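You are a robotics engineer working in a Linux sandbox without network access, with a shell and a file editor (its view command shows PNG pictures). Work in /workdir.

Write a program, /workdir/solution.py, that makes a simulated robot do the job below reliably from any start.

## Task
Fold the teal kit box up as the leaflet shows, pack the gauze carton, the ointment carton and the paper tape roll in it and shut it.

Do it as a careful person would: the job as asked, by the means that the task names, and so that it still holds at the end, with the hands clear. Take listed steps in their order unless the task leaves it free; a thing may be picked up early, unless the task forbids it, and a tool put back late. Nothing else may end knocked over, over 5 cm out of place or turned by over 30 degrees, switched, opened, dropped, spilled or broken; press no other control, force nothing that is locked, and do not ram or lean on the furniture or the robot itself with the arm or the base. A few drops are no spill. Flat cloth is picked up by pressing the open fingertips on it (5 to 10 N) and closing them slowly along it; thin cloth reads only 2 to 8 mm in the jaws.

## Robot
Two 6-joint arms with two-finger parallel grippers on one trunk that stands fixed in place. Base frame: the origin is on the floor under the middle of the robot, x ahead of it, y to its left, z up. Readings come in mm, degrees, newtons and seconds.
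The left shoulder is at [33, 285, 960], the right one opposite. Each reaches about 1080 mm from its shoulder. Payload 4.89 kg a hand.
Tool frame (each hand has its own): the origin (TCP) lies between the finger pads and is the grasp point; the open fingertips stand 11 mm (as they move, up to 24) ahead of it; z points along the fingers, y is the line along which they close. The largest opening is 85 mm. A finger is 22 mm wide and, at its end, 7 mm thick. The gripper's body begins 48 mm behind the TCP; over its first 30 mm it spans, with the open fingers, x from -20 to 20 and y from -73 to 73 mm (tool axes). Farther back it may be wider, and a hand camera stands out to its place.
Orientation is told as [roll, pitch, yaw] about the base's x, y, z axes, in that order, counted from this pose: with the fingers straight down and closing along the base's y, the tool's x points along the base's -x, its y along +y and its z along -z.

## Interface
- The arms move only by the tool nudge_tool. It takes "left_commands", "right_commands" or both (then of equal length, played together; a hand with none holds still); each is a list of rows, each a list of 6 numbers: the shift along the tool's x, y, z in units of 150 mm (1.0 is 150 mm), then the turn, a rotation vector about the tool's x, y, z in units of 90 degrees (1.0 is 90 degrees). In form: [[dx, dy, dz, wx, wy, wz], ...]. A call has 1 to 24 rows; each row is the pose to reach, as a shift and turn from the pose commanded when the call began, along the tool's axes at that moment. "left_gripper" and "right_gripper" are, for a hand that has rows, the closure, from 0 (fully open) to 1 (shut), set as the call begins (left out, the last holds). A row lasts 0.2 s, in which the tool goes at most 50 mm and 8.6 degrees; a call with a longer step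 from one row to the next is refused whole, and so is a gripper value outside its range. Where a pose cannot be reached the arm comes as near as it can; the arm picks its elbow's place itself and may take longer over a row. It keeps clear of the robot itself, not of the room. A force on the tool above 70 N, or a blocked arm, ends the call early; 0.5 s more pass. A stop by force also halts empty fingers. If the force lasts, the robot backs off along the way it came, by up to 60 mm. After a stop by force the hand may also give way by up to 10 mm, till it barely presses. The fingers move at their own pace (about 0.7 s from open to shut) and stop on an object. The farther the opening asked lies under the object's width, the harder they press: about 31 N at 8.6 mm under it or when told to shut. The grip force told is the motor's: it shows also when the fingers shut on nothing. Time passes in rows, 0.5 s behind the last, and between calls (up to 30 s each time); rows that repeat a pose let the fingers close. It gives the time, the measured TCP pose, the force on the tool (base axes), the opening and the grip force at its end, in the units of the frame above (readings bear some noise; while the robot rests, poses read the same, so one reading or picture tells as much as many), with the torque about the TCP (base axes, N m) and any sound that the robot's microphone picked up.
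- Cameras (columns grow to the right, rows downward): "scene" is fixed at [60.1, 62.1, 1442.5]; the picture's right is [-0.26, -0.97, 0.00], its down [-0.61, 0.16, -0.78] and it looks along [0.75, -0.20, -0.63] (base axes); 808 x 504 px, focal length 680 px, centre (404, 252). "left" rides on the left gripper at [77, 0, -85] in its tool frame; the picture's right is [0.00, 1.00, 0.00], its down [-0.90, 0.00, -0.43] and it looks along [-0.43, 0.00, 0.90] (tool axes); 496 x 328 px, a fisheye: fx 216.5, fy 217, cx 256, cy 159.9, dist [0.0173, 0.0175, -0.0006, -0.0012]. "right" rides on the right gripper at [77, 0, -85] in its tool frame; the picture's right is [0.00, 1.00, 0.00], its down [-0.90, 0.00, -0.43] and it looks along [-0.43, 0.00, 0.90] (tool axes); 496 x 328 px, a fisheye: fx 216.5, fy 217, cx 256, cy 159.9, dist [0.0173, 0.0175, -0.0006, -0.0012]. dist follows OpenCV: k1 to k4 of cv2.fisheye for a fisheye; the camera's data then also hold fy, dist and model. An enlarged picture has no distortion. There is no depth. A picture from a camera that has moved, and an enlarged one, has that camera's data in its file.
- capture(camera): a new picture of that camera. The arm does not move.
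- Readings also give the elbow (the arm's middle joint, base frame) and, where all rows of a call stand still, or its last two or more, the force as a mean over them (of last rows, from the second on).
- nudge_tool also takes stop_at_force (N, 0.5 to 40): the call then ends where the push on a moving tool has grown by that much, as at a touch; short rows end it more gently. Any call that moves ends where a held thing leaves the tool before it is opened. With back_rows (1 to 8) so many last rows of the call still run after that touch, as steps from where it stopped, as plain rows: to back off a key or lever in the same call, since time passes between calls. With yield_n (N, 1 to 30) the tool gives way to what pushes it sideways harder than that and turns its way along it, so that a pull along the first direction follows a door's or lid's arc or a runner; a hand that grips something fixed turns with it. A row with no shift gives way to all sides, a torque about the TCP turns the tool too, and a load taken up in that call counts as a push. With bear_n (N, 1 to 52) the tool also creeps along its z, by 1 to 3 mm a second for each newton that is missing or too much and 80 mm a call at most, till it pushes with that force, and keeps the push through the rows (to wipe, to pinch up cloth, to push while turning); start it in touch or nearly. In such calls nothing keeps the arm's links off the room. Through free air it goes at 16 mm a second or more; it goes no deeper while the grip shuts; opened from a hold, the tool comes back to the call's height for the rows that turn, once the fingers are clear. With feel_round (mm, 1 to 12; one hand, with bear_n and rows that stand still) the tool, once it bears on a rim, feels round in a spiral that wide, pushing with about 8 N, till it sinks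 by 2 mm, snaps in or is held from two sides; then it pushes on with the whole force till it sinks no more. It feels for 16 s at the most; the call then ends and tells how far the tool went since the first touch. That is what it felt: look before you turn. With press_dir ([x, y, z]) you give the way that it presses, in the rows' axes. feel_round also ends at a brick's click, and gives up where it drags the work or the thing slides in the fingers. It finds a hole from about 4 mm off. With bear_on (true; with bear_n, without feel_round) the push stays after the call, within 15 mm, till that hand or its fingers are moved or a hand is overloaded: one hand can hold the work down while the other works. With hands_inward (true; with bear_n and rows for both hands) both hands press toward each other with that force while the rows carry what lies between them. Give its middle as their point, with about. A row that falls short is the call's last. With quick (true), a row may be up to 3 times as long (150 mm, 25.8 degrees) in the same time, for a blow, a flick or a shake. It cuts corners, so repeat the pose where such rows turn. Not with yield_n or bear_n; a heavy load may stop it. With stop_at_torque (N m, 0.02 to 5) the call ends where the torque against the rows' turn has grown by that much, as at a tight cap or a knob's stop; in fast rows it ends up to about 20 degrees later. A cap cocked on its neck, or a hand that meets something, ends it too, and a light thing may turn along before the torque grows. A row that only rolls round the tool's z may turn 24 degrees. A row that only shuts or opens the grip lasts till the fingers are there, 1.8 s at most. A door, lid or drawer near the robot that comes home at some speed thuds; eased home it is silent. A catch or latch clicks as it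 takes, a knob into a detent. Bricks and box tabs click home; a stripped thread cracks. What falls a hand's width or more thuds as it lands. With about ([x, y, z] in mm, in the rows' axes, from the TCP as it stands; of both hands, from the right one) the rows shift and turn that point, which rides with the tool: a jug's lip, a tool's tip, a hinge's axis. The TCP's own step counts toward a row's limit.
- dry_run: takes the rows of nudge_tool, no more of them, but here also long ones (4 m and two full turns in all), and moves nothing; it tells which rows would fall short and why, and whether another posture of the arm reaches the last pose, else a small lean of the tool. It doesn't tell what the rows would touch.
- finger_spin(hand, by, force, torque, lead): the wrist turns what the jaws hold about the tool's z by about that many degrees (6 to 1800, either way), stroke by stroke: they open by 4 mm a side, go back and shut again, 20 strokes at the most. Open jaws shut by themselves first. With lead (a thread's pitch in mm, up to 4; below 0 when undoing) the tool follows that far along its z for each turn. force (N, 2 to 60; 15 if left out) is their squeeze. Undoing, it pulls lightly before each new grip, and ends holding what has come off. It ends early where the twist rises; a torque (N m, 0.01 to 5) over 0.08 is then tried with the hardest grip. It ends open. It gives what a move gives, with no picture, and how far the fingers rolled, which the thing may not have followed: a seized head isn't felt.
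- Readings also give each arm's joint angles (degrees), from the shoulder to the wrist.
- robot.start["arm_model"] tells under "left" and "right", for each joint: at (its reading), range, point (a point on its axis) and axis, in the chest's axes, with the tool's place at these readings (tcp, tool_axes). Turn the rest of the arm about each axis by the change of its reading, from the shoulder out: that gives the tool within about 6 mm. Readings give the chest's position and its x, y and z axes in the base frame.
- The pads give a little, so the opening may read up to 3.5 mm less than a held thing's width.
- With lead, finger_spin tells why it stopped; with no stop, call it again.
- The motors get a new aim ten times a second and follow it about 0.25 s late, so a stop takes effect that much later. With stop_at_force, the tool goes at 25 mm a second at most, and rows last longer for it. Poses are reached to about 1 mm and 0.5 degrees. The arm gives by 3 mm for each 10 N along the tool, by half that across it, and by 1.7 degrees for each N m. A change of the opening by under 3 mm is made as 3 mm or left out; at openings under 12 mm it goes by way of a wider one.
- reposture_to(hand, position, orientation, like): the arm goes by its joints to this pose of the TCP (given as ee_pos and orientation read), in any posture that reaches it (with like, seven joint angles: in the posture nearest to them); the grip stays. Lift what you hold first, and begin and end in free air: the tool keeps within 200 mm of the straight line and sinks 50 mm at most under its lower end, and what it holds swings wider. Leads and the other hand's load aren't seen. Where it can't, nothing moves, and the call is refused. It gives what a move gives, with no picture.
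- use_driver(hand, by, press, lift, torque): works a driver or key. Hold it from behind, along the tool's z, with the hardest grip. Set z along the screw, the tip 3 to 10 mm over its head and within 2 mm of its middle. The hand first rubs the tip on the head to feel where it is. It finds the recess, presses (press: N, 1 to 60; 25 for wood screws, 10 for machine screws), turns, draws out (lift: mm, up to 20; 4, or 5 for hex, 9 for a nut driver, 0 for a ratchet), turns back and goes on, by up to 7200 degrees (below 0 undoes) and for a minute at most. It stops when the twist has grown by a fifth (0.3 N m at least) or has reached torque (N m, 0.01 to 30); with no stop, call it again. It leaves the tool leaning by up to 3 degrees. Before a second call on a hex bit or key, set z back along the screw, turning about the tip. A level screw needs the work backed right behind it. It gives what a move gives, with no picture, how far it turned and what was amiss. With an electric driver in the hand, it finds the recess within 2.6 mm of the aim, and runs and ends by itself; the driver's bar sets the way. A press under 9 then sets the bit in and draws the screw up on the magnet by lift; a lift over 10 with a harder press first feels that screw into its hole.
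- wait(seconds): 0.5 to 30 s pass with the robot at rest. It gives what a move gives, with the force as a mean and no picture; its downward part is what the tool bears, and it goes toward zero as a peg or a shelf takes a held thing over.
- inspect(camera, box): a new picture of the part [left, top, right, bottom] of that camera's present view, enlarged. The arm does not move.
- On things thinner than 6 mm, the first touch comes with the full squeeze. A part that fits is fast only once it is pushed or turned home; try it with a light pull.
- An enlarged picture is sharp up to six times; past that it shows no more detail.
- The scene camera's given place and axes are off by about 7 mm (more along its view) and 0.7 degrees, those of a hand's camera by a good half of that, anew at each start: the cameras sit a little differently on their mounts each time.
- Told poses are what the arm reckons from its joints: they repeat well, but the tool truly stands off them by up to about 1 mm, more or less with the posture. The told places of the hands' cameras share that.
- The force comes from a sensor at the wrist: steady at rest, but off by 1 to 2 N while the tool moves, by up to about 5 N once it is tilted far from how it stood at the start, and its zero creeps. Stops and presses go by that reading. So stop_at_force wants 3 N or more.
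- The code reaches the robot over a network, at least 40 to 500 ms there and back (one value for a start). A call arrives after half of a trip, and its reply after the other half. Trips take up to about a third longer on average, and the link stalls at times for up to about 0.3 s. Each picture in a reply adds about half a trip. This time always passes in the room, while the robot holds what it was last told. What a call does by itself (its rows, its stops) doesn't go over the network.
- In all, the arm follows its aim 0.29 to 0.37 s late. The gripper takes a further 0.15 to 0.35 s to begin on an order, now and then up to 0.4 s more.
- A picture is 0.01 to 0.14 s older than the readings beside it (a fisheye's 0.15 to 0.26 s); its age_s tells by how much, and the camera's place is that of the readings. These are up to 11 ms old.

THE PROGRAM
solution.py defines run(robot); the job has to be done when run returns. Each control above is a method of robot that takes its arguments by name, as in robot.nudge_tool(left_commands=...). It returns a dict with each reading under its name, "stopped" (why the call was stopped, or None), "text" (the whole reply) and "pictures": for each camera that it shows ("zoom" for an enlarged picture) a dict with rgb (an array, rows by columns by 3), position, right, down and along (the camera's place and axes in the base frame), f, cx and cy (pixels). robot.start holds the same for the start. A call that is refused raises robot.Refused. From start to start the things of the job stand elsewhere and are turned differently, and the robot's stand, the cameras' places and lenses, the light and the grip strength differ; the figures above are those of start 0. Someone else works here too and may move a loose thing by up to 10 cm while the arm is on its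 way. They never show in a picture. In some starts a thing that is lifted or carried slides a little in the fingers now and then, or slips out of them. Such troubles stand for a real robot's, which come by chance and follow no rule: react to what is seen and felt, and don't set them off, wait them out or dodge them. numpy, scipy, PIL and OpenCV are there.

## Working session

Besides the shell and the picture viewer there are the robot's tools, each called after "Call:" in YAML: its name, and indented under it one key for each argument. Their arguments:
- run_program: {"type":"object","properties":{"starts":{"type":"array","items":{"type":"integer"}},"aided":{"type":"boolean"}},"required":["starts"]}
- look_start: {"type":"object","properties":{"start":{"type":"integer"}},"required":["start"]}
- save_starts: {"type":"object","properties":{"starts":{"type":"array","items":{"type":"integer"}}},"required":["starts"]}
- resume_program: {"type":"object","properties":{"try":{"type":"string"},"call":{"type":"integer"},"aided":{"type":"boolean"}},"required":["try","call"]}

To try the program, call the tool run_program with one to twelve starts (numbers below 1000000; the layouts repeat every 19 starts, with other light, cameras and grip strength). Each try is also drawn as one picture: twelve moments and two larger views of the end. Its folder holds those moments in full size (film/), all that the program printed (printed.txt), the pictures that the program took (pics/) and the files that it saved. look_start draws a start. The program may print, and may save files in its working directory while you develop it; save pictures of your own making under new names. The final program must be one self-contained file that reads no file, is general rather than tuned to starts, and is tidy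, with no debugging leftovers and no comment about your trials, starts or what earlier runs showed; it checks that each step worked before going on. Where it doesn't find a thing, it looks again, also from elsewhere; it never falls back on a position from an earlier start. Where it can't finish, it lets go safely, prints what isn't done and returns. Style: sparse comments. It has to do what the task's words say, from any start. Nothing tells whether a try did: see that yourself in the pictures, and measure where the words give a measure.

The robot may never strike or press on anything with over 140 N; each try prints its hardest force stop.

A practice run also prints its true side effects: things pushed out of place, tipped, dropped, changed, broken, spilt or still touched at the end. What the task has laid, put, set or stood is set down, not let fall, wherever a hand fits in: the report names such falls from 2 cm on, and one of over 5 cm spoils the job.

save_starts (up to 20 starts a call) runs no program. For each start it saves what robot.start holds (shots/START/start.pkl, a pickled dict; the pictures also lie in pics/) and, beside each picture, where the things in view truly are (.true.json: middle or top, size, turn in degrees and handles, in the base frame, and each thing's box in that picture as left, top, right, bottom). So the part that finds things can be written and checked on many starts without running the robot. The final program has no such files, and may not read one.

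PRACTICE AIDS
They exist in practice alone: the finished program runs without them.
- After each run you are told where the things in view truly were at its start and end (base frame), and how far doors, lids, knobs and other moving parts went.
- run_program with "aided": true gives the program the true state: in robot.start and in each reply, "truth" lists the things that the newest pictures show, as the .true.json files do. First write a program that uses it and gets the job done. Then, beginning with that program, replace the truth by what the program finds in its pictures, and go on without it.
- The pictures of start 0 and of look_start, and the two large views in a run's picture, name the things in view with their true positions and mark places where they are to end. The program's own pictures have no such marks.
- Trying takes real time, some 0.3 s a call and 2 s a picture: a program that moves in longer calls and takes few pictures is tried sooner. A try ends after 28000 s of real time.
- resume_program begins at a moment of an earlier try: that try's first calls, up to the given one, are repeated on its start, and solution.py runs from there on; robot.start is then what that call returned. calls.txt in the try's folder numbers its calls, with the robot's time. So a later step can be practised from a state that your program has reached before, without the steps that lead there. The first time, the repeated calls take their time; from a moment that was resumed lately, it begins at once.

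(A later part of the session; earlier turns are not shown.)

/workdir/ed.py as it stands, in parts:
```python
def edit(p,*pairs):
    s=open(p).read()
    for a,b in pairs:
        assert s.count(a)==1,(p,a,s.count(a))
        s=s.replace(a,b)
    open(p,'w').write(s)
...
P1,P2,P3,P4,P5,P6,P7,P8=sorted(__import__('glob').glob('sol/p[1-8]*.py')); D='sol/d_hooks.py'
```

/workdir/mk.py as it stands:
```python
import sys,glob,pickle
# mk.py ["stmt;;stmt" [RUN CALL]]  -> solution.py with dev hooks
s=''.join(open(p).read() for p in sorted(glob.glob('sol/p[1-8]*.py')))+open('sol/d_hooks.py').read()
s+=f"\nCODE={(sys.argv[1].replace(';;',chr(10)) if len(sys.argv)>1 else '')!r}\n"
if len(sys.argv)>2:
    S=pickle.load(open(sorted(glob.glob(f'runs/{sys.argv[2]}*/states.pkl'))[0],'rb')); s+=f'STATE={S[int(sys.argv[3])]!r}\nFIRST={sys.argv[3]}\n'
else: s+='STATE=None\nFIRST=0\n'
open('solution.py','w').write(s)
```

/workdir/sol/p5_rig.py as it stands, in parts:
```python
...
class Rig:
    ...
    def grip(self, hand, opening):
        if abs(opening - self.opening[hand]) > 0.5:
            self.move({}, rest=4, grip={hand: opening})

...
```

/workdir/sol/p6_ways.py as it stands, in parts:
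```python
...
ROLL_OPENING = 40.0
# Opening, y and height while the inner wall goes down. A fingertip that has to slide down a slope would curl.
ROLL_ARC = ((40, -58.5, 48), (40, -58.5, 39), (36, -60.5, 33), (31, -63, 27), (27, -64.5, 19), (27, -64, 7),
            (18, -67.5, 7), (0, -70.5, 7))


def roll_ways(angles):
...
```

View /tmp/a.png

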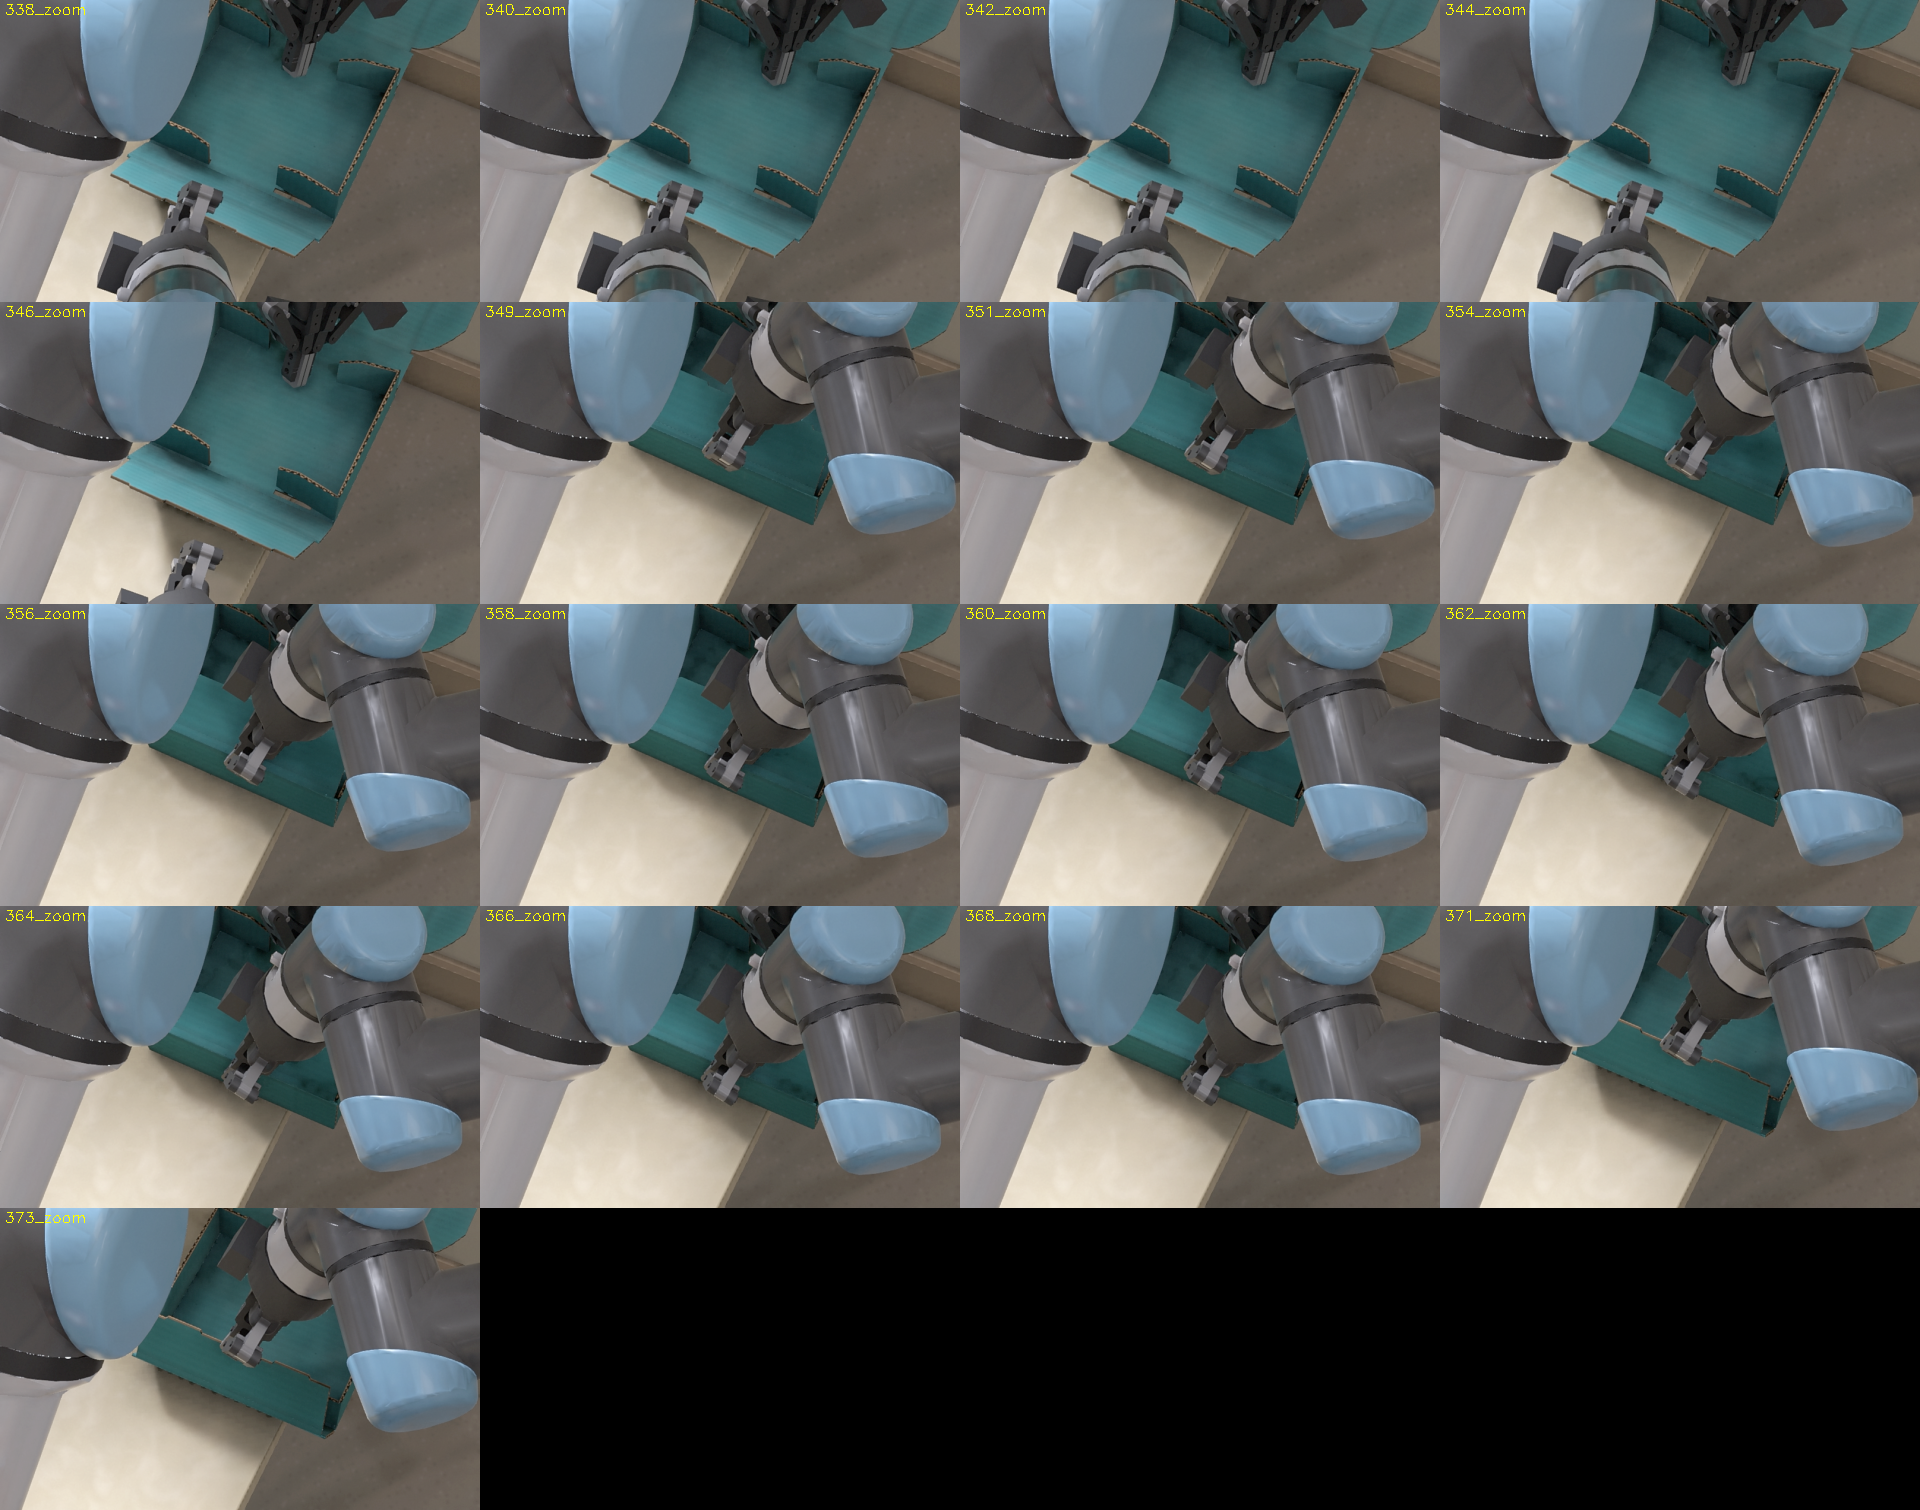

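```bash
cd /workdir && for s in 1 2 4 9 12; do echo == $s; awk '/roll_over/{p=1} /fold back|carry/{if(p) exit} p' runs/043_start$s/log.txt | cut -c1-150; done
```

```text
== 1
#272 roll_over
   plan r[0,0] l[0,42,3,240,0,30]
 280 see -48,69,1.3 err [ 0.3 -0.2] 0.2 0.94/482 sd0.2
 301 see -49,70,1.3 err [0.8 0.7] 0.2 0.86/484 sd0.7 front=52(52) inner=35(58)
#301 roll_over
   plan r[0,0] l[0,42,3,240,0,30]
 307 see -48,70,1.3 err [0.7 0.3] 0.2 0.84/437 sd0.3 inner=35(58)
 327 see -48,71,1.2 err [ 1.1 -0. ] 0.2 0.88/465 sd0.4 front=89(90)
   plan r[0,-70,51,0,0,0]
 333 see -47,71,0.9 err [ 0.4 -1. ] -0.1 0.91/680 sd0.3
   335 heard: click, click
 339 see -47,71,1.0 err [ 0.5 -0.1] -0.1 0.91/694 sd0.4 front=89(90)
== 2
#282 roll_over
   plan r[180,20] l[0,42,3,150,0,30]
 288 see -48,-40,-0.3 err [0.  0.1] -0.4 0.90/510 sd0.2
  STOP 297 stopped in row 4 (right hand): the held thing left the tool; the comma
  STOP 299 stopped in row 4 (right hand): the held thing left the tool; the comma
  STOP 306 stopped in row 5 (right hand): the held thing left the tool; the comma
 311 see -48,-38,-0.0 err [ 0.6 -0.1] -0.1 0.84/452 sd0.4 front=53(53) top=41(57) inner=23(2)
#311 roll_over
   plan r[0,10] l[0,42,3,300,0,30]
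 319 see -47,-38,0.0 err [ 0.  -0.6] -0.1 0.90/437 sd0.2 top=39(57) inner=21(2)
  STOP 328 stopped in row 4 (right hand): the held thing left the tool; the comma
 339 see -48,-36,-0.3 err [ 0.2 -0.2] -0.4 0.89/405 sd0.4 front=87(90)
   plan l[0,-70,51,0,0,0]
 344 see -49,-36,-0.3 err [0.3 1.4] -0.4 0.96/466 sd0.3
   346 heard: click, click
 350 see -49,-36,-0.3 err [0.3 1.3] -0.4 0.95/470 sd0.4 front=88(89)
== 4
#298 roll_over
   plan l[0,0] r[0,42,3,240,0,30]
 307 see -49,-33,-0.4 err [2.1 0.1] -0.2 0.97/473 sd0.2
 326 see -49,-33,-0.3 err [1.2 0.7] -0.0 0.93/454 sd0.4 front=52(52)
#326 roll_over
   plan l[0,0] r[0,42,3,240,0,30]
 332 see -49,-34,-0.1 err [0.5 0.6] 0.1 0.97/481 sd0.2
   348 heard: click, click
 351 see -50,-32,-0.4 err [2.4 0.6] -0.1 0.90/461 sd0.4 front=89(90)
== 9
#284 roll_over
   plan l[0,0] r[0,42,3,240,0,30]
 291 see -46,-8,0.8 err [ 0.4 -0.8] -0.1 0.93/419 sd0.2
 311 see -46,-7,0.8 err [ 0.4 -1.4] -0.0 0.80/379 sd0.5 front=51(52) top=30(58) inner=18(47)
#311 roll_over
   plan l[0,0] r[0,42,3,240,0,30]
 317 see -47,-8,0.8 err [ 0.1 -0.9] -0.0 0.77/471 sd0.3 top=29(58) inner=18(47)
 336 see -47,-7,0.8 err [ 0.9 -1.3] -0.0 0.86/360 sd0.4 front=89(90)
   plan l[0,-70,51,0,0,0]
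 342 see -47,-7,0.8 err [ 1.1 -0.9] -0.1 0.96/381 sd0.2
   344 heard: click, click
 350 see -47,-7,0.8 err [ 1. -1.] -0.1 0.95/379 sd0.5 front=89(89)
== 12
#298 roll_over
   plan r[0,0] l[0,25,3,300,0,30]
 305 see -44,-55,0.6 err [-1.1  0.1] -0.3 0.96/343 sd0.3
 325 see -45,-53,0.5 err [0.  0.6] -0.5 0.92/290 sd0.5 front=89(90)
   plan l[0,-70,51,0,0,0]
 330 see -45,-53,0.5 err [0.6 0.5] -0.4 0.97/606 sd0.2
   332 heard: click, click
 337 see -45,-53,0.5 err [0.7 0.6] -0.4 0.96/606 sd0.5 front=88(89)
```

```bash
cd /workdir && python mk.py "$(cat /tmp/code.txt)" 043_start1 272 && echo ok
```

```text
ok
```

Call:
resume_program:
  try: "043_start1"
  call: 272
  aided: true

```text
start 1: the program ran to its end; ended at 820 s after 49 calls; force stops 0; side effects: none; picture: runs/045_start1/film.png
truly, at the start (base frame, mm): teal kit box middle [726.0, -142.0, 741.0], turned 52.0 degrees; gauze carton middle [911.0, -460.0, 751.0], turned 143.0 degrees; teal kit box inside top [725.0, -141.0, 743.0], turned 52.0 degrees; ointment carton middle [1048.0, -430.0, 750.0], turned -166.0 degrees; paper tape roll middle [417.0, 70.0, 749.0], turned 71.0 degrees; teal kit box lid flap middle [507.0, 32.0, 741.0], turned to 0.0 degrees (shut 90.0, open 0.0); teal kit box right lid wing middle [639.0, 61.0, 741.0], turned to 0.0 degrees (shut 90.0, open 0.0); teal kit box lid middle [576.0, -23.0, 741.0], turned to 0.0 degrees (shut 90.0, open 0.0); teal kit box back wall middle [649.0, -81.0, 741.0], turned to -0.0 degrees (shut 90.0, open 0.0); teal kit box left lid wing middle [509.0, -104.0, 741.0], turned to 0.0 degrees (shut 90.0, open 0.0); teal kit box right back ear middle [721.0, 9.0, 741.0], turned to 0.0 degrees (shut 90.0, open 0.0); teal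 kit box left front ear middle [733.0, -294.0, 741.0], turned to -0.0 degrees (shut 90.0, open 0.0); teal kit box left back ear middle [578.0, -172.0, 741.0], turned to 0.0 degrees (shut 90.0, open 0.0); teal kit box left side middle [655.0, -232.0, 741.0], turned to 0.0 degrees (shut 90.0, open 0.0); teal kit box right side middle [798.0, -51.0, 741.0], turned to 0.0 degrees (shut 90.0, open 0.0); leaflet middle [952.0, 31.0, 873.0], turned -45.0 degrees
truly, at the end (base frame, mm): teal kit box middle [660.0, -245.0, 742.0], turned 46.0 degrees; teal kit box inside top [659.0, -244.0, 743.0], turned 46.0 degrees; ointment carton middle [1048.0, -430.0, 750.0], turned -166.0 degrees; teal kit box inner wall middle [717.0, -300.0, 795.0], turned to 47.9 degrees (shut 90.0, open 0.0); teal kit box wall top middle [734.0, -316.0, 783.0], turned to 57.9 degrees (shut 90.0, open 0.0); teal kit box front wall middle [724.0, -307.0, 761.0], turned to 52.2 degrees (shut 90.0, open 0.0); teal kit box left front ear middle [668.0, -339.0, 766.0], turned to 89.2 degrees (shut 90.0, open 0.0); teal kit box right front ear middle [754.0, -250.0, 765.0], turned to 89.5 degrees (shut 90.0, open 0.0); teal kit box left back ear middle [566.0, -245.0, 766.0], turned to 96.8 degrees (shut 90.0, open 0.0); teal kit box right back ear middle [654.0, -151.0, 765.0], turned to 92.8 degrees (shut 90.0, open 0.0); teal kit box back wall middle [589.0, -177.0, 742.0], turned to 0.0 degrees (shut 90.0, open 0.0); teal kit box right side middle [723.0, -179.0, 766.0], turned to 91.4 degrees (shut 90.0, open 0.0); teal kit box left side middle [596.0, -311.0, 766.0], turned to 89.1 degrees (shut 90.0, open 0.0); teal kit box lid middle [522.0, -112.0, 741.0], turned to -0.0 degrees (shut 90.0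, open 0.0); teal kit box left lid wing middle [447.0, -186.0, 742.0], turned to 0.0 degrees (shut 90.0, open 0.0); teal kit box right lid wing middle [593.0, -34.0, 742.0], turned to 0.1 degrees (shut 90.0, open 0.0)
truly, parts that move: teal kit box lid flap turns from 90 (shut) to 0 (open) degrees: 0 at the start, 0 to 0 on the way, 0 at the end; teal kit box right lid wing turns from 90 (shut) to 0 (open) degrees: 0 at the start, 0 to 0.1 on the way, 0.1 at the end; teal kit box lid turns from 90 (shut) to 0 (open) degrees: 0 at the start, 0 to 0 on the way, -0 at the end; teal kit box back wall turns from 90 (shut) to 0 (open) degrees: -0 at the start, -0 to -0 on the way, 0 at the end; teal kit box left lid wing turns from 90 (shut) to 0 (open) degrees: 0 at the start, 0 to 0.1 on the way, 0 at the end; teal kit box right back ear turns from 90 (shut) to 0 (open) degrees: 0 at the start, -56.2 to 156.3 on the way, 92.8 at the end; teal kit box left front ear turns from 90 (shut) to 0 (open) degrees: -0 at the start, -37.1 to 166.2 on the way, 89.2 at the end; teal kit box left back ear turns from 90 (shut) to 0 (open) degrees: 0 at the start, -37 to 162.3 on the way, 96.8 at the end
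```

```bash
cd /workdir && cat runs/045_start1/log.txt | cut -c1-200
```

```text
#275 roll_over
   plan r[0,0] l[0,42,3,240,0,30]
 283 see -49,69,1.3 err [ 0.4 -0.1] 0.2 0.94/487 sd0.2
 w 285 front45 top0 inner0 nfe99 ffe90 l[0,42,21]F[0,1,0]w0/18 box [0. 0.] 0
 w 287 front45 top0 inner0 nfe99 ffe90 l[0,42,8]F[0,2,7]w0/18 box [ 1. -0.] 0
 w 289 front45 top0 inner0 nfe99 ffe90 l[0,42,8]F[0,3,10]w0/18 box [ 1. -0.] 0
 w 291 front45 top0 inner0 nfe99 ffe90 l[0,42,8]F[0,4,13]w0/18 box [ 1. -0.] 0
 w 293 front45 top0 inner0 nfe99 ffe90 r[1,-197,21]F[-1,-2,0]w40/0 box [ 1. -0.] 0
 w 296 front91 top58 inner12 nfe99 ffe102 r[0,-62,63]F[-1,-1,4]w41/0 box [ 1. -0.] 0
 w 298 front91 top80 inner12 nfe99 ffe98 r[0,-58,51]F[1,-1,4]w41/0 box [ 1. -0.] 0
 w 300 front91 top95 inner11 nfe97 ffe97 r[0,-58,42]F[-1,0,4]w42/1 box [ 1. -0.] 0
 w 302 front90 top96 inner22 nfe95 ffe91 r[0,-59,38]F[0,2,8]w39/2 box [ 1. -0.] 0
 w 304 front91 top98 inner38 nfe93 ffe91 r[0,-62,30]F[-1,2,6]w33/1 box [ 1. -0.] 0
 w 306 front90 top99 inner50 nfe92 ffe90 r[0,-64,21]F[0,2,5]w28/1 box [ 1. -0.] 0
 w 308 front90 top99 inner57 nfe92 ffe90 r[0,-63,9]F[-1,3,5]w28/2 box [ 1. -0.] 0
 w 310 front89 top88 inner74 nfe90 ffe90 r[0,-65,8]F[-1,5,7]w23/11 box [ 1. -0.] 0
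 w 312 front89 top79 inner90 nfe90 ffe90 r[0,-67,8]F[-1,6,7]w19/20 box [ 0. -1.] 0
 w 314 front88 top80 inner82 nfe90 ffe90 r[1,-68,6]F[0,1,0]w31/1 box [ 0. -1.] 0
 w 316 front52 top58 inner48 nfe89 ffe90 r[1,-68,89]F[-1,-1,-1]w30/0 box [ 1. -0.] 0
 w 318 front52 top58 inner48 nfe89 ffe90 l[0,43,94]F[1,1,-1]w0/18 box [ 1. -0.] 0
 321 see -49,70,1.3 err [0.8 0.8] 0.2 0.87/483 sd0.7 front=54(52) inner=35(48)
# 321 end {'front': 52, 'top': 58, 'inner': 48, 'back': 0, 'lid': 0, 'ns': 91, 'nfe': 90, 'nbe': 93, 'fs': 89, 'ffe': 89, 'fbe': 97}
```

```bash
cd /workdir && cat ed.py && python - <<'E'
from ed import *
edit(P6,("""# Opening, y and height while the inner wall goes down. A fingertip that has to slide down a slope would curl.
ROLL_ARC = ((40, -58.5, 48), (40, -58.5, 39), (36, -60.5, 33), (31, -63, 27), (27, -64.5, 19), (27, -64, 7),
            (18, -67.5, 7), (0, -70.5, 7))
""","""# Opening, y and height while the inner wall goes down. A fingertip that has to slide down a slope would curl.
# The pinch rises with the wall as its tabs ride over the base, and then draws them down into their slots.
ROLL_ARC = ((40, -58.5, 48), (40, -58.5, 39), (36, -60.5, 33), (31, -63, 27), (27, -64.5, 19), (27, -64, 6),
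            (18, -67.5, 9.5), (0, -70.5, 12), (0, -72, 13), (0, -70.5, 4))
"""))
E
python mk.py "$(cat /tmp/code.txt)" 043_start1 272 && echo ok
```

```text
def edit(p,*pairs):
    s=open(p).read()
    for a,b in pairs:
        assert s.count(a)==1,(p,a,s.count(a))
        s=s.replace(a,b)
    open(p,'w').write(s)
def between(p,a,b):
    s=open(p).read(); i=s.index(a); return s[i:s.index(b,i)] if b else s[i:]
P1,P2,P3,P4,P5,P6,P7,P8=sorted(__import__('glob').glob('sol/p[1-8]*.py')); D='sol/d_hooks.py'
ok
```

Call:
resume_program:
  try: "043_start1"
  call: 272
  aided: true

```text
start 1: the program ran to its end; ended at 826 s after 53 calls; force stops 0; side effects: none; picture: runs/046_start1/film.png
truly, at the start (base frame, mm): teal kit box middle [726.0, -142.0, 741.0], turned 52.0 degrees; gauze carton middle [911.0, -460.0, 751.0], turned 143.0 degrees; teal kit box inside top [725.0, -141.0, 743.0], turned 52.0 degrees; ointment carton middle [1048.0, -430.0, 750.0], turned -166.0 degrees; paper tape roll middle [417.0, 70.0, 749.0], turned 71.0 degrees; teal kit box lid flap middle [507.0, 32.0, 741.0], turned to 0.0 degrees (shut 90.0, open 0.0); teal kit box right lid wing middle [639.0, 61.0, 741.0], turned to 0.0 degrees (shut 90.0, open 0.0); teal kit box lid middle [576.0, -23.0, 741.0], turned to 0.0 degrees (shut 90.0, open 0.0); teal kit box back wall middle [649.0, -81.0, 741.0], turned to -0.0 degrees (shut 90.0, open 0.0); teal kit box left lid wing middle [509.0, -104.0, 741.0], turned to 0.0 degrees (shut 90.0, open 0.0); teal kit box right back ear middle [721.0, 9.0, 741.0], turned to 0.0 degrees (shut 90.0, open 0.0); teal kit box left front ear middle [733.0, -294.0, 741.0], turned to -0.0 degrees (shut 90.0, open 0.0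); teal kit box left back ear middle [578.0, -172.0, 741.0], turned to 0.0 degrees (shut 90.0, open 0.0); teal kit box left side middle [655.0, -232.0, 741.0], turned to 0.0 degrees (shut 90.0, open 0.0); teal kit box right side middle [798.0, -51.0, 741.0], turned to 0.0 degrees (shut 90.0, open 0.0); leaflet middle [952.0, 31.0, 873.0], turned -45.0 degrees
truly, at the end (base frame, mm): teal kit box middle [660.0, -245.0, 742.0], turned 46.0 degrees; teal kit box inside top [659.0, -244.0, 743.0], turned 46.0 degrees; ointment carton middle [1048.0, -430.0, 750.0], turned -166.0 degrees; teal kit box wall top middle [711.0, -295.0, 790.0], turned to 78.2 degrees (shut 90.0, open 0.0); teal kit box inner wall middle [708.0, -292.0, 767.0], turned to 100.8 degrees (shut 90.0, open 0.0); teal kit box front wall middle [713.0, -297.0, 766.0], turned to 89.5 degrees (shut 90.0, open 0.0); teal kit box right front ear middle [754.0, -250.0, 765.0], turned to 89.6 degrees (shut 90.0, open 0.0); teal kit box left front ear middle [668.0, -339.0, 765.0], turned to 89.6 degrees (shut 90.0, open 0.0); teal kit box right back ear middle [655.0, -151.0, 765.0], turned to 92.8 degrees (shut 90.0, open 0.0); teal kit box left back ear middle [567.0, -244.0, 765.0], turned to 96.8 degrees (shut 90.0, open 0.0); teal kit box back wall middle [589.0, -177.0, 742.0], turned to 0.0 degrees (shut 90.0, open 0.0); teal kit box right side middle [723.0, -180.0, 766.0], turned to 91.4 degrees (shut 90.0, open 0.0); teal kit box left side middle [596.0, -311.0, 766.0], turned to 90.7 degrees (shut 90.0, open 0.0); teal kit box lid middle [523.0, -112.0, 741.0], turned to -0.0 degrees (shut 90.0, open 0.0); teal kit box right lid wing middle [594.0, -34.0, 742.0], turned to 0.1 degrees (shut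 90.0, open 0.0); teal kit box left lid wing middle [447.0, -186.0, 742.0], turned to 0.0 degrees (shut 90.0, open 0.0)
truly, parts that move: teal kit box lid flap turns from 90 (shut) to 0 (open) degrees: 0 at the start, 0 to 0 on the way, 0 at the end; teal kit box right lid wing turns from 90 (shut) to 0 (open) degrees: 0 at the start, 0 to 0.1 on the way, 0.1 at the end; teal kit box lid turns from 90 (shut) to 0 (open) degrees: 0 at the start, 0 to 0 on the way, -0 at the end; teal kit box back wall turns from 90 (shut) to 0 (open) degrees: -0 at the start, -0 to 1 on the way, 0 at the end; teal kit box left lid wing turns from 90 (shut) to 0 (open) degrees: 0 at the start, 0 to 0 on the way, 0 at the end; teal kit box right back ear turns from 90 (shut) to 0 (open) degrees: 0 at the start, 0 to 92.8 on the way, 92.8 at the end; teal kit box left front ear turns from 90 (shut) to 0 (open) degrees: -0 at the start, -0 to 98.9 on the way, 89.6 at the end; teal kit box left back ear turns from 90 (shut) to 0 (open) degrees: 0 at the start, 0 to 96.9 on the way, 96.8 at the end
```

```bash
cd /workdir && tail -n +10 runs/046_start1/log.txt | cut -c1-200
```

```text
 w 298 front91 top80 inner12 nfe99 ffe98 r[-1,-58,51]F[0,-1,4]w41/0 box [ 1. -0.] 0
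 w 300 front91 top95 inner11 nfe97 ffe97 r[0,-58,42]F[-1,0,4]w42/1 box [ 1. -0.] 0
 w 302 front90 top96 inner23 nfe95 ffe91 r[0,-59,37]F[0,2,8]w38/2 box [ 1. -0.] 0
 w 304 front91 top99 inner38 nfe93 ffe91 r[-1,-62,30]F[-1,2,7]w32/2 box [ 1. -0.] 0
 w 306 front90 top99 inner50 nfe92 ffe90 r[-1,-63,21]F[-1,2,5]w28/1 box [ 1. -0.] 0
 w 308 front90 top98 inner57 nfe92 ffe90 r[0,-62,8]F[-1,3,5]w28/2 box [ 1. -0.] 0
 w 310 front89 top87 inner77 nfe90 ffe90 r[0,-66,8]F[-1,2,-1]w22/12 box [ 1. -2.] 0
 w 312 front90 top70 inner106 nfe90 ffe90 r[0,-70,9]F[0,1,-3]w14/13 box [ 1. -2.] 0
 w 314 front90 top71 inner109 nfe90 ffe90 r[0,-72,10]F[-1,1,-4]w9/18 box [ 2. -1.] 0
 w 316 front90 top73 inner108 nfe90 ffe90 r[0,-72,7]F[4,-1,9]w9/18 box [ 2. -1.] 0
 w 318 front90 top77 inner102 nfe90 ffe90 r[0,-69,6]F[0,0,0]w30/0 box [ 2. -1.] 0
 w 320 front90 top78 inner101 nfe90 ffe90 r[0,-68,89]F[0,0,0]w30/0 box [ 2. -1.] 0
 w 322 front90 top78 inner101 nfe90 ffe90 l[0,42,94]F[0,1,-1]w0/18 box [ 1. -0.] 0
 325 see -49,70,1.1 err [0.8 0.6] 0.0 0.90/461 sd0.4 front=89(90)
# 325 end {'front': 90, 'top': 78, 'inner': 101, 'back': 0, 'lid': 0, 'ns': 91, 'nfe': 90, 'nbe': 93, 'fs': 91, 'ffe': 90, 'fbe': 97}
```

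```bash
cd /workdir
cat sol/p3_view.py; cat tb.py; cat t_ov.py
```

```text
# ---------------------------------------------------------------- pictures

class View:
    """A picture with its camera. Mount is the frame in which that camera's error is constant;
    balls (x, y, z, radius) cover the arms."""

    def __init__(self, camera, picture, mount, errors, balls):
        self.camera, self.errors = camera, errors
        self.rgb = cv2.GaussianBlur(picture['rgb'].astype(np.float32), (0, 0), 0.8)
        self.told = frame(np.column_stack([picture[k] for k in ('right', 'down', 'along')]), picture['position'])
        self.mount = frame(mount, picture['position'])
        self.focal = np.array([picture['f'], picture.get('fy', picture['f'])])
        self.centre = np.array([picture['cx'], picture['cy']]) - 0.5
        self.fisheye = picture['dist'] if picture.get('model') == 'fisheye' else None
        self.size = np.array(self.rgb.shape[1::-1])
        self.pixels = np.stack(np.meshgrid(*(np.arange(1.5, n, 4) for n in self.size)), -1)
        self.clear = ~self.covered(balls)

    def covered(self, balls):
        """A coarse mask of what these balls hide."""
        offsets = balls[:, :3] - self.eye()
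        sines = balls[:, 3] / np.linalg.norm(offsets, axis=1)
        outside = sines < 0.7
        return (self.rays(self.pixels) @ unit(offsets[outside]).T > np.sqrt(1 - sines[outside] ** 2)).any(-1)

    def pose(self, error=None):
        error = self.errors[self.camera] if error is None else error
        return self.mount @ frame(rot(error[3:6]), error[:3]) @ np.linalg.inv(self.mount) @ self.told

    def eye(self):
        return self.pose()[:3, 3]

    def project(self, points, error=None):
        T = self.pose(error)
        P = (np.asarray(points, float) - T[:3, 3]) @ T[:3, :3]
        if self.fisheye is None:
            return self.centre + self.focal * P[..., :2] / np.maximum(P[..., 2:], 1)
        off = np.arctan2(np.hypot(P[..., :1], P[..., 1:2]), P[..., 2:])
        return self.centre + self.focal * unit(P[..., :2]) * off * np.polyval([*self.fisheye[::-1], 1], off ** 2)

    def rays(self, pixels):
        m = (pixels - self.centre) / self.focal
        if self.fisheye is None:
            rays = np.concatenate([m, np.ones_like(m[..., :1])], -1)
        else:
            off = radius = np.linalg.norm(m, axis=-1, keepdims=True)
            for _ in range(4):
                off = radius / np.polyval([*self.fisheye[::-1], 1], off ** 2)
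            rays = np.concatenate([unit(m) * np.sin(off), np.cos(off)], -1)
        return unit(rays) @ self.pose()[:3, :3].T

    def on_plane(self, pixels, height):
        rays, eye = self.rays(pixels), self.eye()
        return eye + rays * (height - eye[2]) / np.minimum(rays[..., 2:], -1e-3)

    def inside(self, pixels):
        inside = ((pixels > 3) & (pixels < self.size - 4)).all(-1)
        if self.fisheye is not None:
            inside &= np.linalg.norm(pixels - self.centre, axis=-1) < 1.08 * self.focal[0]
        return inside

    def shows(self, pixels):
        cells = (np.clip(pixels, 0, self.size - 4) // 4).astype(int)
        return self.inside(pixels) & self.clear[cells[..., 1], cells[..., 0]]

    def sample(self, points):
        """The colours at points of the room; NaN where they are out of sight."""
        pixels = self.project(points)
        return np.where(self.shows(pixels)[..., None], self.colours(pixels), np.nan)

    def colours(self, pixels):
        flat = pixels.reshape(-1, 2).astype(np.float32)
        rows = np.resize(flat, (len(flat) // 1024 + 1, 1024, 2))
        found = cv2.remap(self.rgb, rows, None, cv2.INTER_LINEAR).reshape(-1, 3)[:len(flat)]
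        return found.reshape(pixels.shape[:-1] + (3,))


def tealness(rgb):
    r, g, b = np.moveaxis(rgb, -1, 0)
    return (g - r - 1.5 * np.maximum(b - 1.2 * g, 0)) / (g + r + 25)


def rim_samples():
    """Points along the panels' outlines: panel index, place, outward direction, and whether it is a cut."""
    rows = []
    for index, panel in enumerate(PANELS.values()):
        for a, b, normal in zip(panel.corners, panel.ends, panel.normals):
            count = int(np.linalg.norm(b - a) / 5)
            for t in (np.arange(1, count) / count):
                p = a + t * (b - a)
                on_tab = NAMES[index] == 'inner' and normal[1] < -0.9 and 31 < abs(p[0]) < 70
                if not on_tab:
                    rows.append((index, p, normal, not any(o.holds(p + 0.5 * normal) for o in PANELS.values())))
    return [np.array(column) for column in zip(*rows)]


def face_samples():
    flat = grid(np.arange(-132, 140, 24), np.arange(-165, 300, 20), [0])
    rows = [(index, p) for index, panel in enumerate(PANELS.values()) for p in flat[panel.holds(flat, -2)]]
    return [np.array(column) for column in zip(*rows)]


RIM_PANEL, RIM_POINT, RIM_OUT, RIM_CUT = rim_samples()
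FACE_PANEL, FACE_POINT = face_samples()


def placed(box, panels, points):
    frames = np.array(list(box.frames.values()))[panels]
    return np.einsum('nij,nj->ni', frames[:, :3, :3], points) + frames[:, :3, 3]


def first_hit(box, eye, rays):
    """How far each ray goes till it meets the card."""
    nearest = np.full(len(rays), np.inf)
    for name, F in box.frames.items():
        start, along = (eye - F[:3, 3]) @ F[:3, :3], rays @ F[:3, :3]
        far = -start[2] / np.where(np.abs(along[:, 2]) < 1e-6, 1e-6, along[:, 2])
        hit = (far > 0) & PANELS[name].holds(start + far[:, None] * along, 0.5)
        nearest = np.where(hit, np.minimum(nearest, far), nearest)
    return nearest


def outline(box, view, names=NAMES):
    """The rim samples at which a teal face should end in this view, with their pixels and pixel normals."""
    eye = view.eye()
    chosen = np.isin(RIM_PANEL, [NAMES.index(n) for n in names])
    panels, flat, out, cut = RIM_PANEL[chosen], RIM_POINT[chosen], RIM_OUT[chosen], RIM_CUT[chosen]
    middle = placed(box, panels, flat)
    facing = dot(placed(box, panels, flat + Z) - middle, unit(eye - middle))
    lift = SKIN * np.sign(facing)[:, None] * Z
    P = placed(box, panels, flat + lift)
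    pixels, along, beyond, across = view.project(
        [P] + [placed(box, panels, flat + d) for d in (lift + np.cross(out, Z), lift + out, -lift)])
    normals = unit(along - pixels)[:, ::-1] * [1, -1]
    scale = dot(beyond - pixels, normals)
    normals *= np.sign(scale)[:, None]
    within = placed(box, panels, flat + lift - 2.5 * out) - eye
    seen = first_hit(box, eye, unit(within)) > np.linalg.norm(within, axis=1) - 2
    ends = np.isinf(first_hit(box, eye, view.rays(pixels + 4 * normals)))
    ends |= cut & (dot(across - pixels, normals) > 2)
    good = view.shows(pixels) & seen & ends & (np.abs(facing) > 0.12)
    return panels[good], (flat + lift)[good], pixels[good], normals[good]


def teal_ends(view, pixels, normals, reach):
    """Along each normal, where teal gives way to something else; NaN where it does not."""
    steps = np.arange(-reach - 3, reach + 3.1, 0.5)
    rgb = view.colours(pixels[:, None] + steps[:, None] * normals[:, None])
    teal, green = tealness(rgb), rgb[..., 1] - rgb[..., 0]
    fall = green[:, 2:-6] - green[:, 6:-2]
    before, fall, after = fall[:, :-2], fall[:, 1:-1], fall[:, 2:]
    inner, outer, steps = teal[:, :-10], teal[:, 10:], steps[5:-5]
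    edge = (inner > 0.1) & (outer < 0.65 * inner) & (fall > 4) & (fall >= before) & (fall >= after)
    best = np.arange(len(pixels)), (edge * fall / (1 + (steps / reach) ** 2)).argmax(1)
    finer = 0.25 * (after - before) / np.maximum(2 * fall - before - after, 1e-3)
    return np.where(edge, steps + finer, np.nan)[best]


def fit_box(box, views, hinges=(), reaches=(8, 5, 3, 2, 1.5), cameras=(), height=1e-3):
    """Fits the box's place, hinges and the named cameras' errors to the teal outline. Hinges and height tell how
    unsure these are; reaches are in mm. Gives the box and the standard deviations of x, y, yaw and the hinges."""
    hinges, cameras = dict(hinges), list(cameras)
    errors, expected = views[0].errors, box.angles
    first_error = 4 + len(hinges)
    prior = np.array([30, 30, 10, height, *hinges.values()]
                     + [v for c in cameras for v in ([8] * 3 + [0.7] * 3 if c == 'scene' else [4] * 3 + [0.4] * 3)])

    def state(x):
        moved = box.moved((x[0], x[1], x[3]), x[2], {h: box.angles[h] + a for h, a in zip(hinges, x[4:])})
        return moved, {c: errors[c] + e for c, e in zip(cameras, x[first_error:].reshape(-1, 6))}

    for reach in reaches:
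        matches = []
        for view in views:
            panels, flat, pixels, normals = outline(box, view)
            if len(panels) > 5:
                size = np.linalg.norm(placed(box, panels, flat) - view.eye(), axis=1) / view.focal[0]
                found = teal_ends(view, pixels, normals, np.clip(reach / np.median(size), 2.5, 40))
                ok = np.isfinite(found)
                matches.append((view, panels[ok], flat[ok], normals[ok], (dot(pixels, normals) + found)[ok], size[ok]))
        if sum(len(m[1]) for m in matches) < 20:
            return box, prior[np.r_[:3, 4:first_error]]

        def misfit(x):
            moved, tried = state(x)
            return np.concatenate([(dot(v.project(placed(moved, panels, flat), tried.get(v.camera)), normals) - at) * size
                                   for v, panels, flat, normals, at, size in matches])

        r = misfit(0 * prior)
        J = np.column_stack([(misfit(0.01 * e) - r) / 0.01 for e in np.eye(len(prior))])
        noise = np.hypot(1.0, np.concatenate([m[5] for m in matches]))
        offset = np.r_[np.zeros(4), [box.angles[h] - expected[h] for h in hinges], *(errors[c] for c in cameras)]
        x = 0 * prior
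        for _ in range(6):
            w = 1 / (1 + ((r + J @ x) / (0.4 * reach * noise)) ** 2) ** 2 / noise ** 2
            H = J.T @ (w[:, None] * J) + np.diag(prior ** -2)
            x = -np.linalg.solve(H, J.T @ (w * r) + offset / prior ** 2)
        box, tried = state(x)
        errors.update(tried)
    return box, np.sqrt(np.diag(np.linalg.inv(H)))[np.r_[:3, 4:first_error]]


def support(box, views, names=NAMES, reach=1.5):
    """How many of the outline's samples find their edge, and how many there are."""
    found = total = 0
    for view in views:
        panels, flat, pixels, normals = outline(box, view, names)
        if len(panels):
            size = np.median(np.linalg.norm(placed(box, panels, flat) - view.eye(), axis=1)) / view.focal[0]
            found += np.isfinite(teal_ends(view, pixels, normals, max(reach / size, 1.5))).sum()
            total += len(panels)
    return found, total


def likeliest(box, views, guesses):
    """The box with those of the guessed angles at which most of its outline is found."""
    def merit(tried):
        found, total = support(tried, views, reach=2.5)
        return found - 0.6 * (total - found)

    return max((box.moved(angles=guess) for guess in ({}, *guesses)), key=merit)


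def sweep(name, angles):
    return [{name: angle} for angle in angles]


def search_box(box, views, radius, yaws):
    """The place near this box at which most of its faces fall on teal."""
    shifts = grid(*[span(-radius, radius, 12)] * 2, [0])
    best = []
    for yaw in yaws:
        points = placed(box.moved(yaw=yaw), FACE_PANEL, FACE_POINT) + shifts[:, None]
        score = 0
        for view in views:
            score += np.nan_to_num(np.clip(tealness(view.sample(points)), -0.05, 0.2), nan=0.08).sum(1)
        best.append((score.max(), yaw, tuple(shifts[score.argmax()])))
    _, yaw, shift = max(best)
    return box.moved(shift, yaw)


def teal_patch(view, height):
    """The middle of the largest teal patch, taken to lie on the table, or None."""
    mask = cv2.morphologyEx((tealness(view.rgb) > 0.17).astype(np.uint8), cv2.MORPH_OPEN, np.ones((5, 5), np.uint8))
    count, labels, stats, _ = cv2.connectedComponentsWithStats(mask)
    if count < 2:
        return None
    pixels = np.argwhere(labels == 1 + stats[1:, cv2.CC_STAT_AREA].argmax())[::7, ::-1]
    return np.median(view.on_plane(pixels.astype(float), height), axis=0)


import pickle,json,time,sys,glob,os
for p in sorted(glob.glob('sol/p[1-8]*.py')):
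    if 'survey' not in p: exec(compile(open(p).read(),p,'exec'))
np.set_printoptions(suppress=True,precision=1,linewidth=200)
class Still:
    def __init__(s,n): s.start=pickle.load(open(f'shots/{n}/start.pkl','rb'))
def truth(s):
    T={}
    for c in ('scene','left','right'):
        for t in json.load(open(f'shots/{s}/pics/000_{c}.true.json'))['things']: T[t['name']]=t
    return T
def sheet(I,cols,w,h=.64,name='/tmp/a.png'):
    I=[cv2.resize(np.clip(np.nan_to_num(i),0,255).astype(np.uint8),(w,int(w*h)),interpolation=cv2.INTER_AREA) for i in I]
    while len(I)%cols: I.append(I[0]*0)
    cv2.imwrite(name,np.vstack([np.hstack(I[k:k+cols]) for k in range(0,len(I),cols)])[:,:,::-1])
def first(s):
    f=f'/tmp/first{s}.pkl'
    rig=Rig(Still(s)); V=list(rig.first_view.values())
    if os.path.exists(f):
        T,E=pickle.load(open(f,'rb')); rig.errors.update(E); return rig,V,Box(T)
    b=search_box(Box(frame(p=teal_patch(V[0],740))),V,110,range(0,360,8))
    b,sd=fit_box(b,V,reaches=(20,12,8,5,3,2),cameras=rig.errors,height=20)
    pickle.dump((b.T,rig.errors),open(f,'wb'))
    return rig,V,b
def restored(run,call=None):
    f=sorted(glob.glob(f'runs/{run}*/states.pkl'))[0]; S=pickle.load(open(f,'rb')); d=S[call or max(S)]; s=int(f.split('start')[1].split('/')[0].split('_')[0])%19
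    j=Job(Still(s)); j.box=Box(np.array(d['T']),d['angles']); j.table=np.array(d['table']); j.ends=d['ends']; j.leaflet=np.array(d['leaflet'])
    j.items={k:None if v is None else np.array(v) for k,v in d['items'].items()}; j.rig.opening.update(d['opening']); j.rig.target={h:np.array(v) for h,v in d['target'].items()}; j.rig.aim=dict(j.rig.target)
    j.stations={k:np.array(T) for k,T in d['stations'].items()}; j.coming=[np.array(T) for T in d['coming']]; return j
exec(open('tb.py').read())
def load(f):
    V,T,A,TR=pickle.load(open(f,'rb')); out=[]
    for d in V:
        v=View.__new__(View); v.__dict__.update(d); v.rgb=v.rgb.astype(np.float32); out.append(v)
    return out,Box(T,A),TR
def overlay(box,v,k=2):
    im=cv2.resize(255*(np.clip(v.rgb,0,255)/255)**.7,None,fx=k,fy=k,interpolation=cv2.INTER_CUBIC).astype(np.float32)
    m=cv2.resize(v.clear.astype(np.uint8),im.shape[1::-1],interpolation=cv2.INTER_NEAREST)==0; im[m]=im[m]*.7+[40,0,40]
    panels,flat,px,n=outline(box,v)
    if len(panels):
        size=np.median(np.linalg.norm(placed(box,panels,flat)-v.eye(),axis=1))/v.focal[0]
        f=np.isfinite(teal_ends(v,px,n,max(1.5/size,1.5)))
        for p,ok in zip(px,f): cv2.circle(im,tuple(((p+.5)*k).astype(int)),3,(255,255,0) if ok else (255,0,0),-1)
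        cv2.putText(im,f'{v.camera} {f.sum()}/{len(f)}',(10,40),0,1.3,(255,255,255),2)
    return im
if __name__=='__main__':
    I=[]
    for a in sys.argv[2:]:
        V,b,TR=load(sorted(glob.glob(f'runs/{sys.argv[1]}*/v{a}.pkl'))[0]); b=fit_box(b,V,reaches=(10,6,3,2,1.5))[0]
        I+=[overlay(b,v) for v in V]
    sheet(I,3,620)
```

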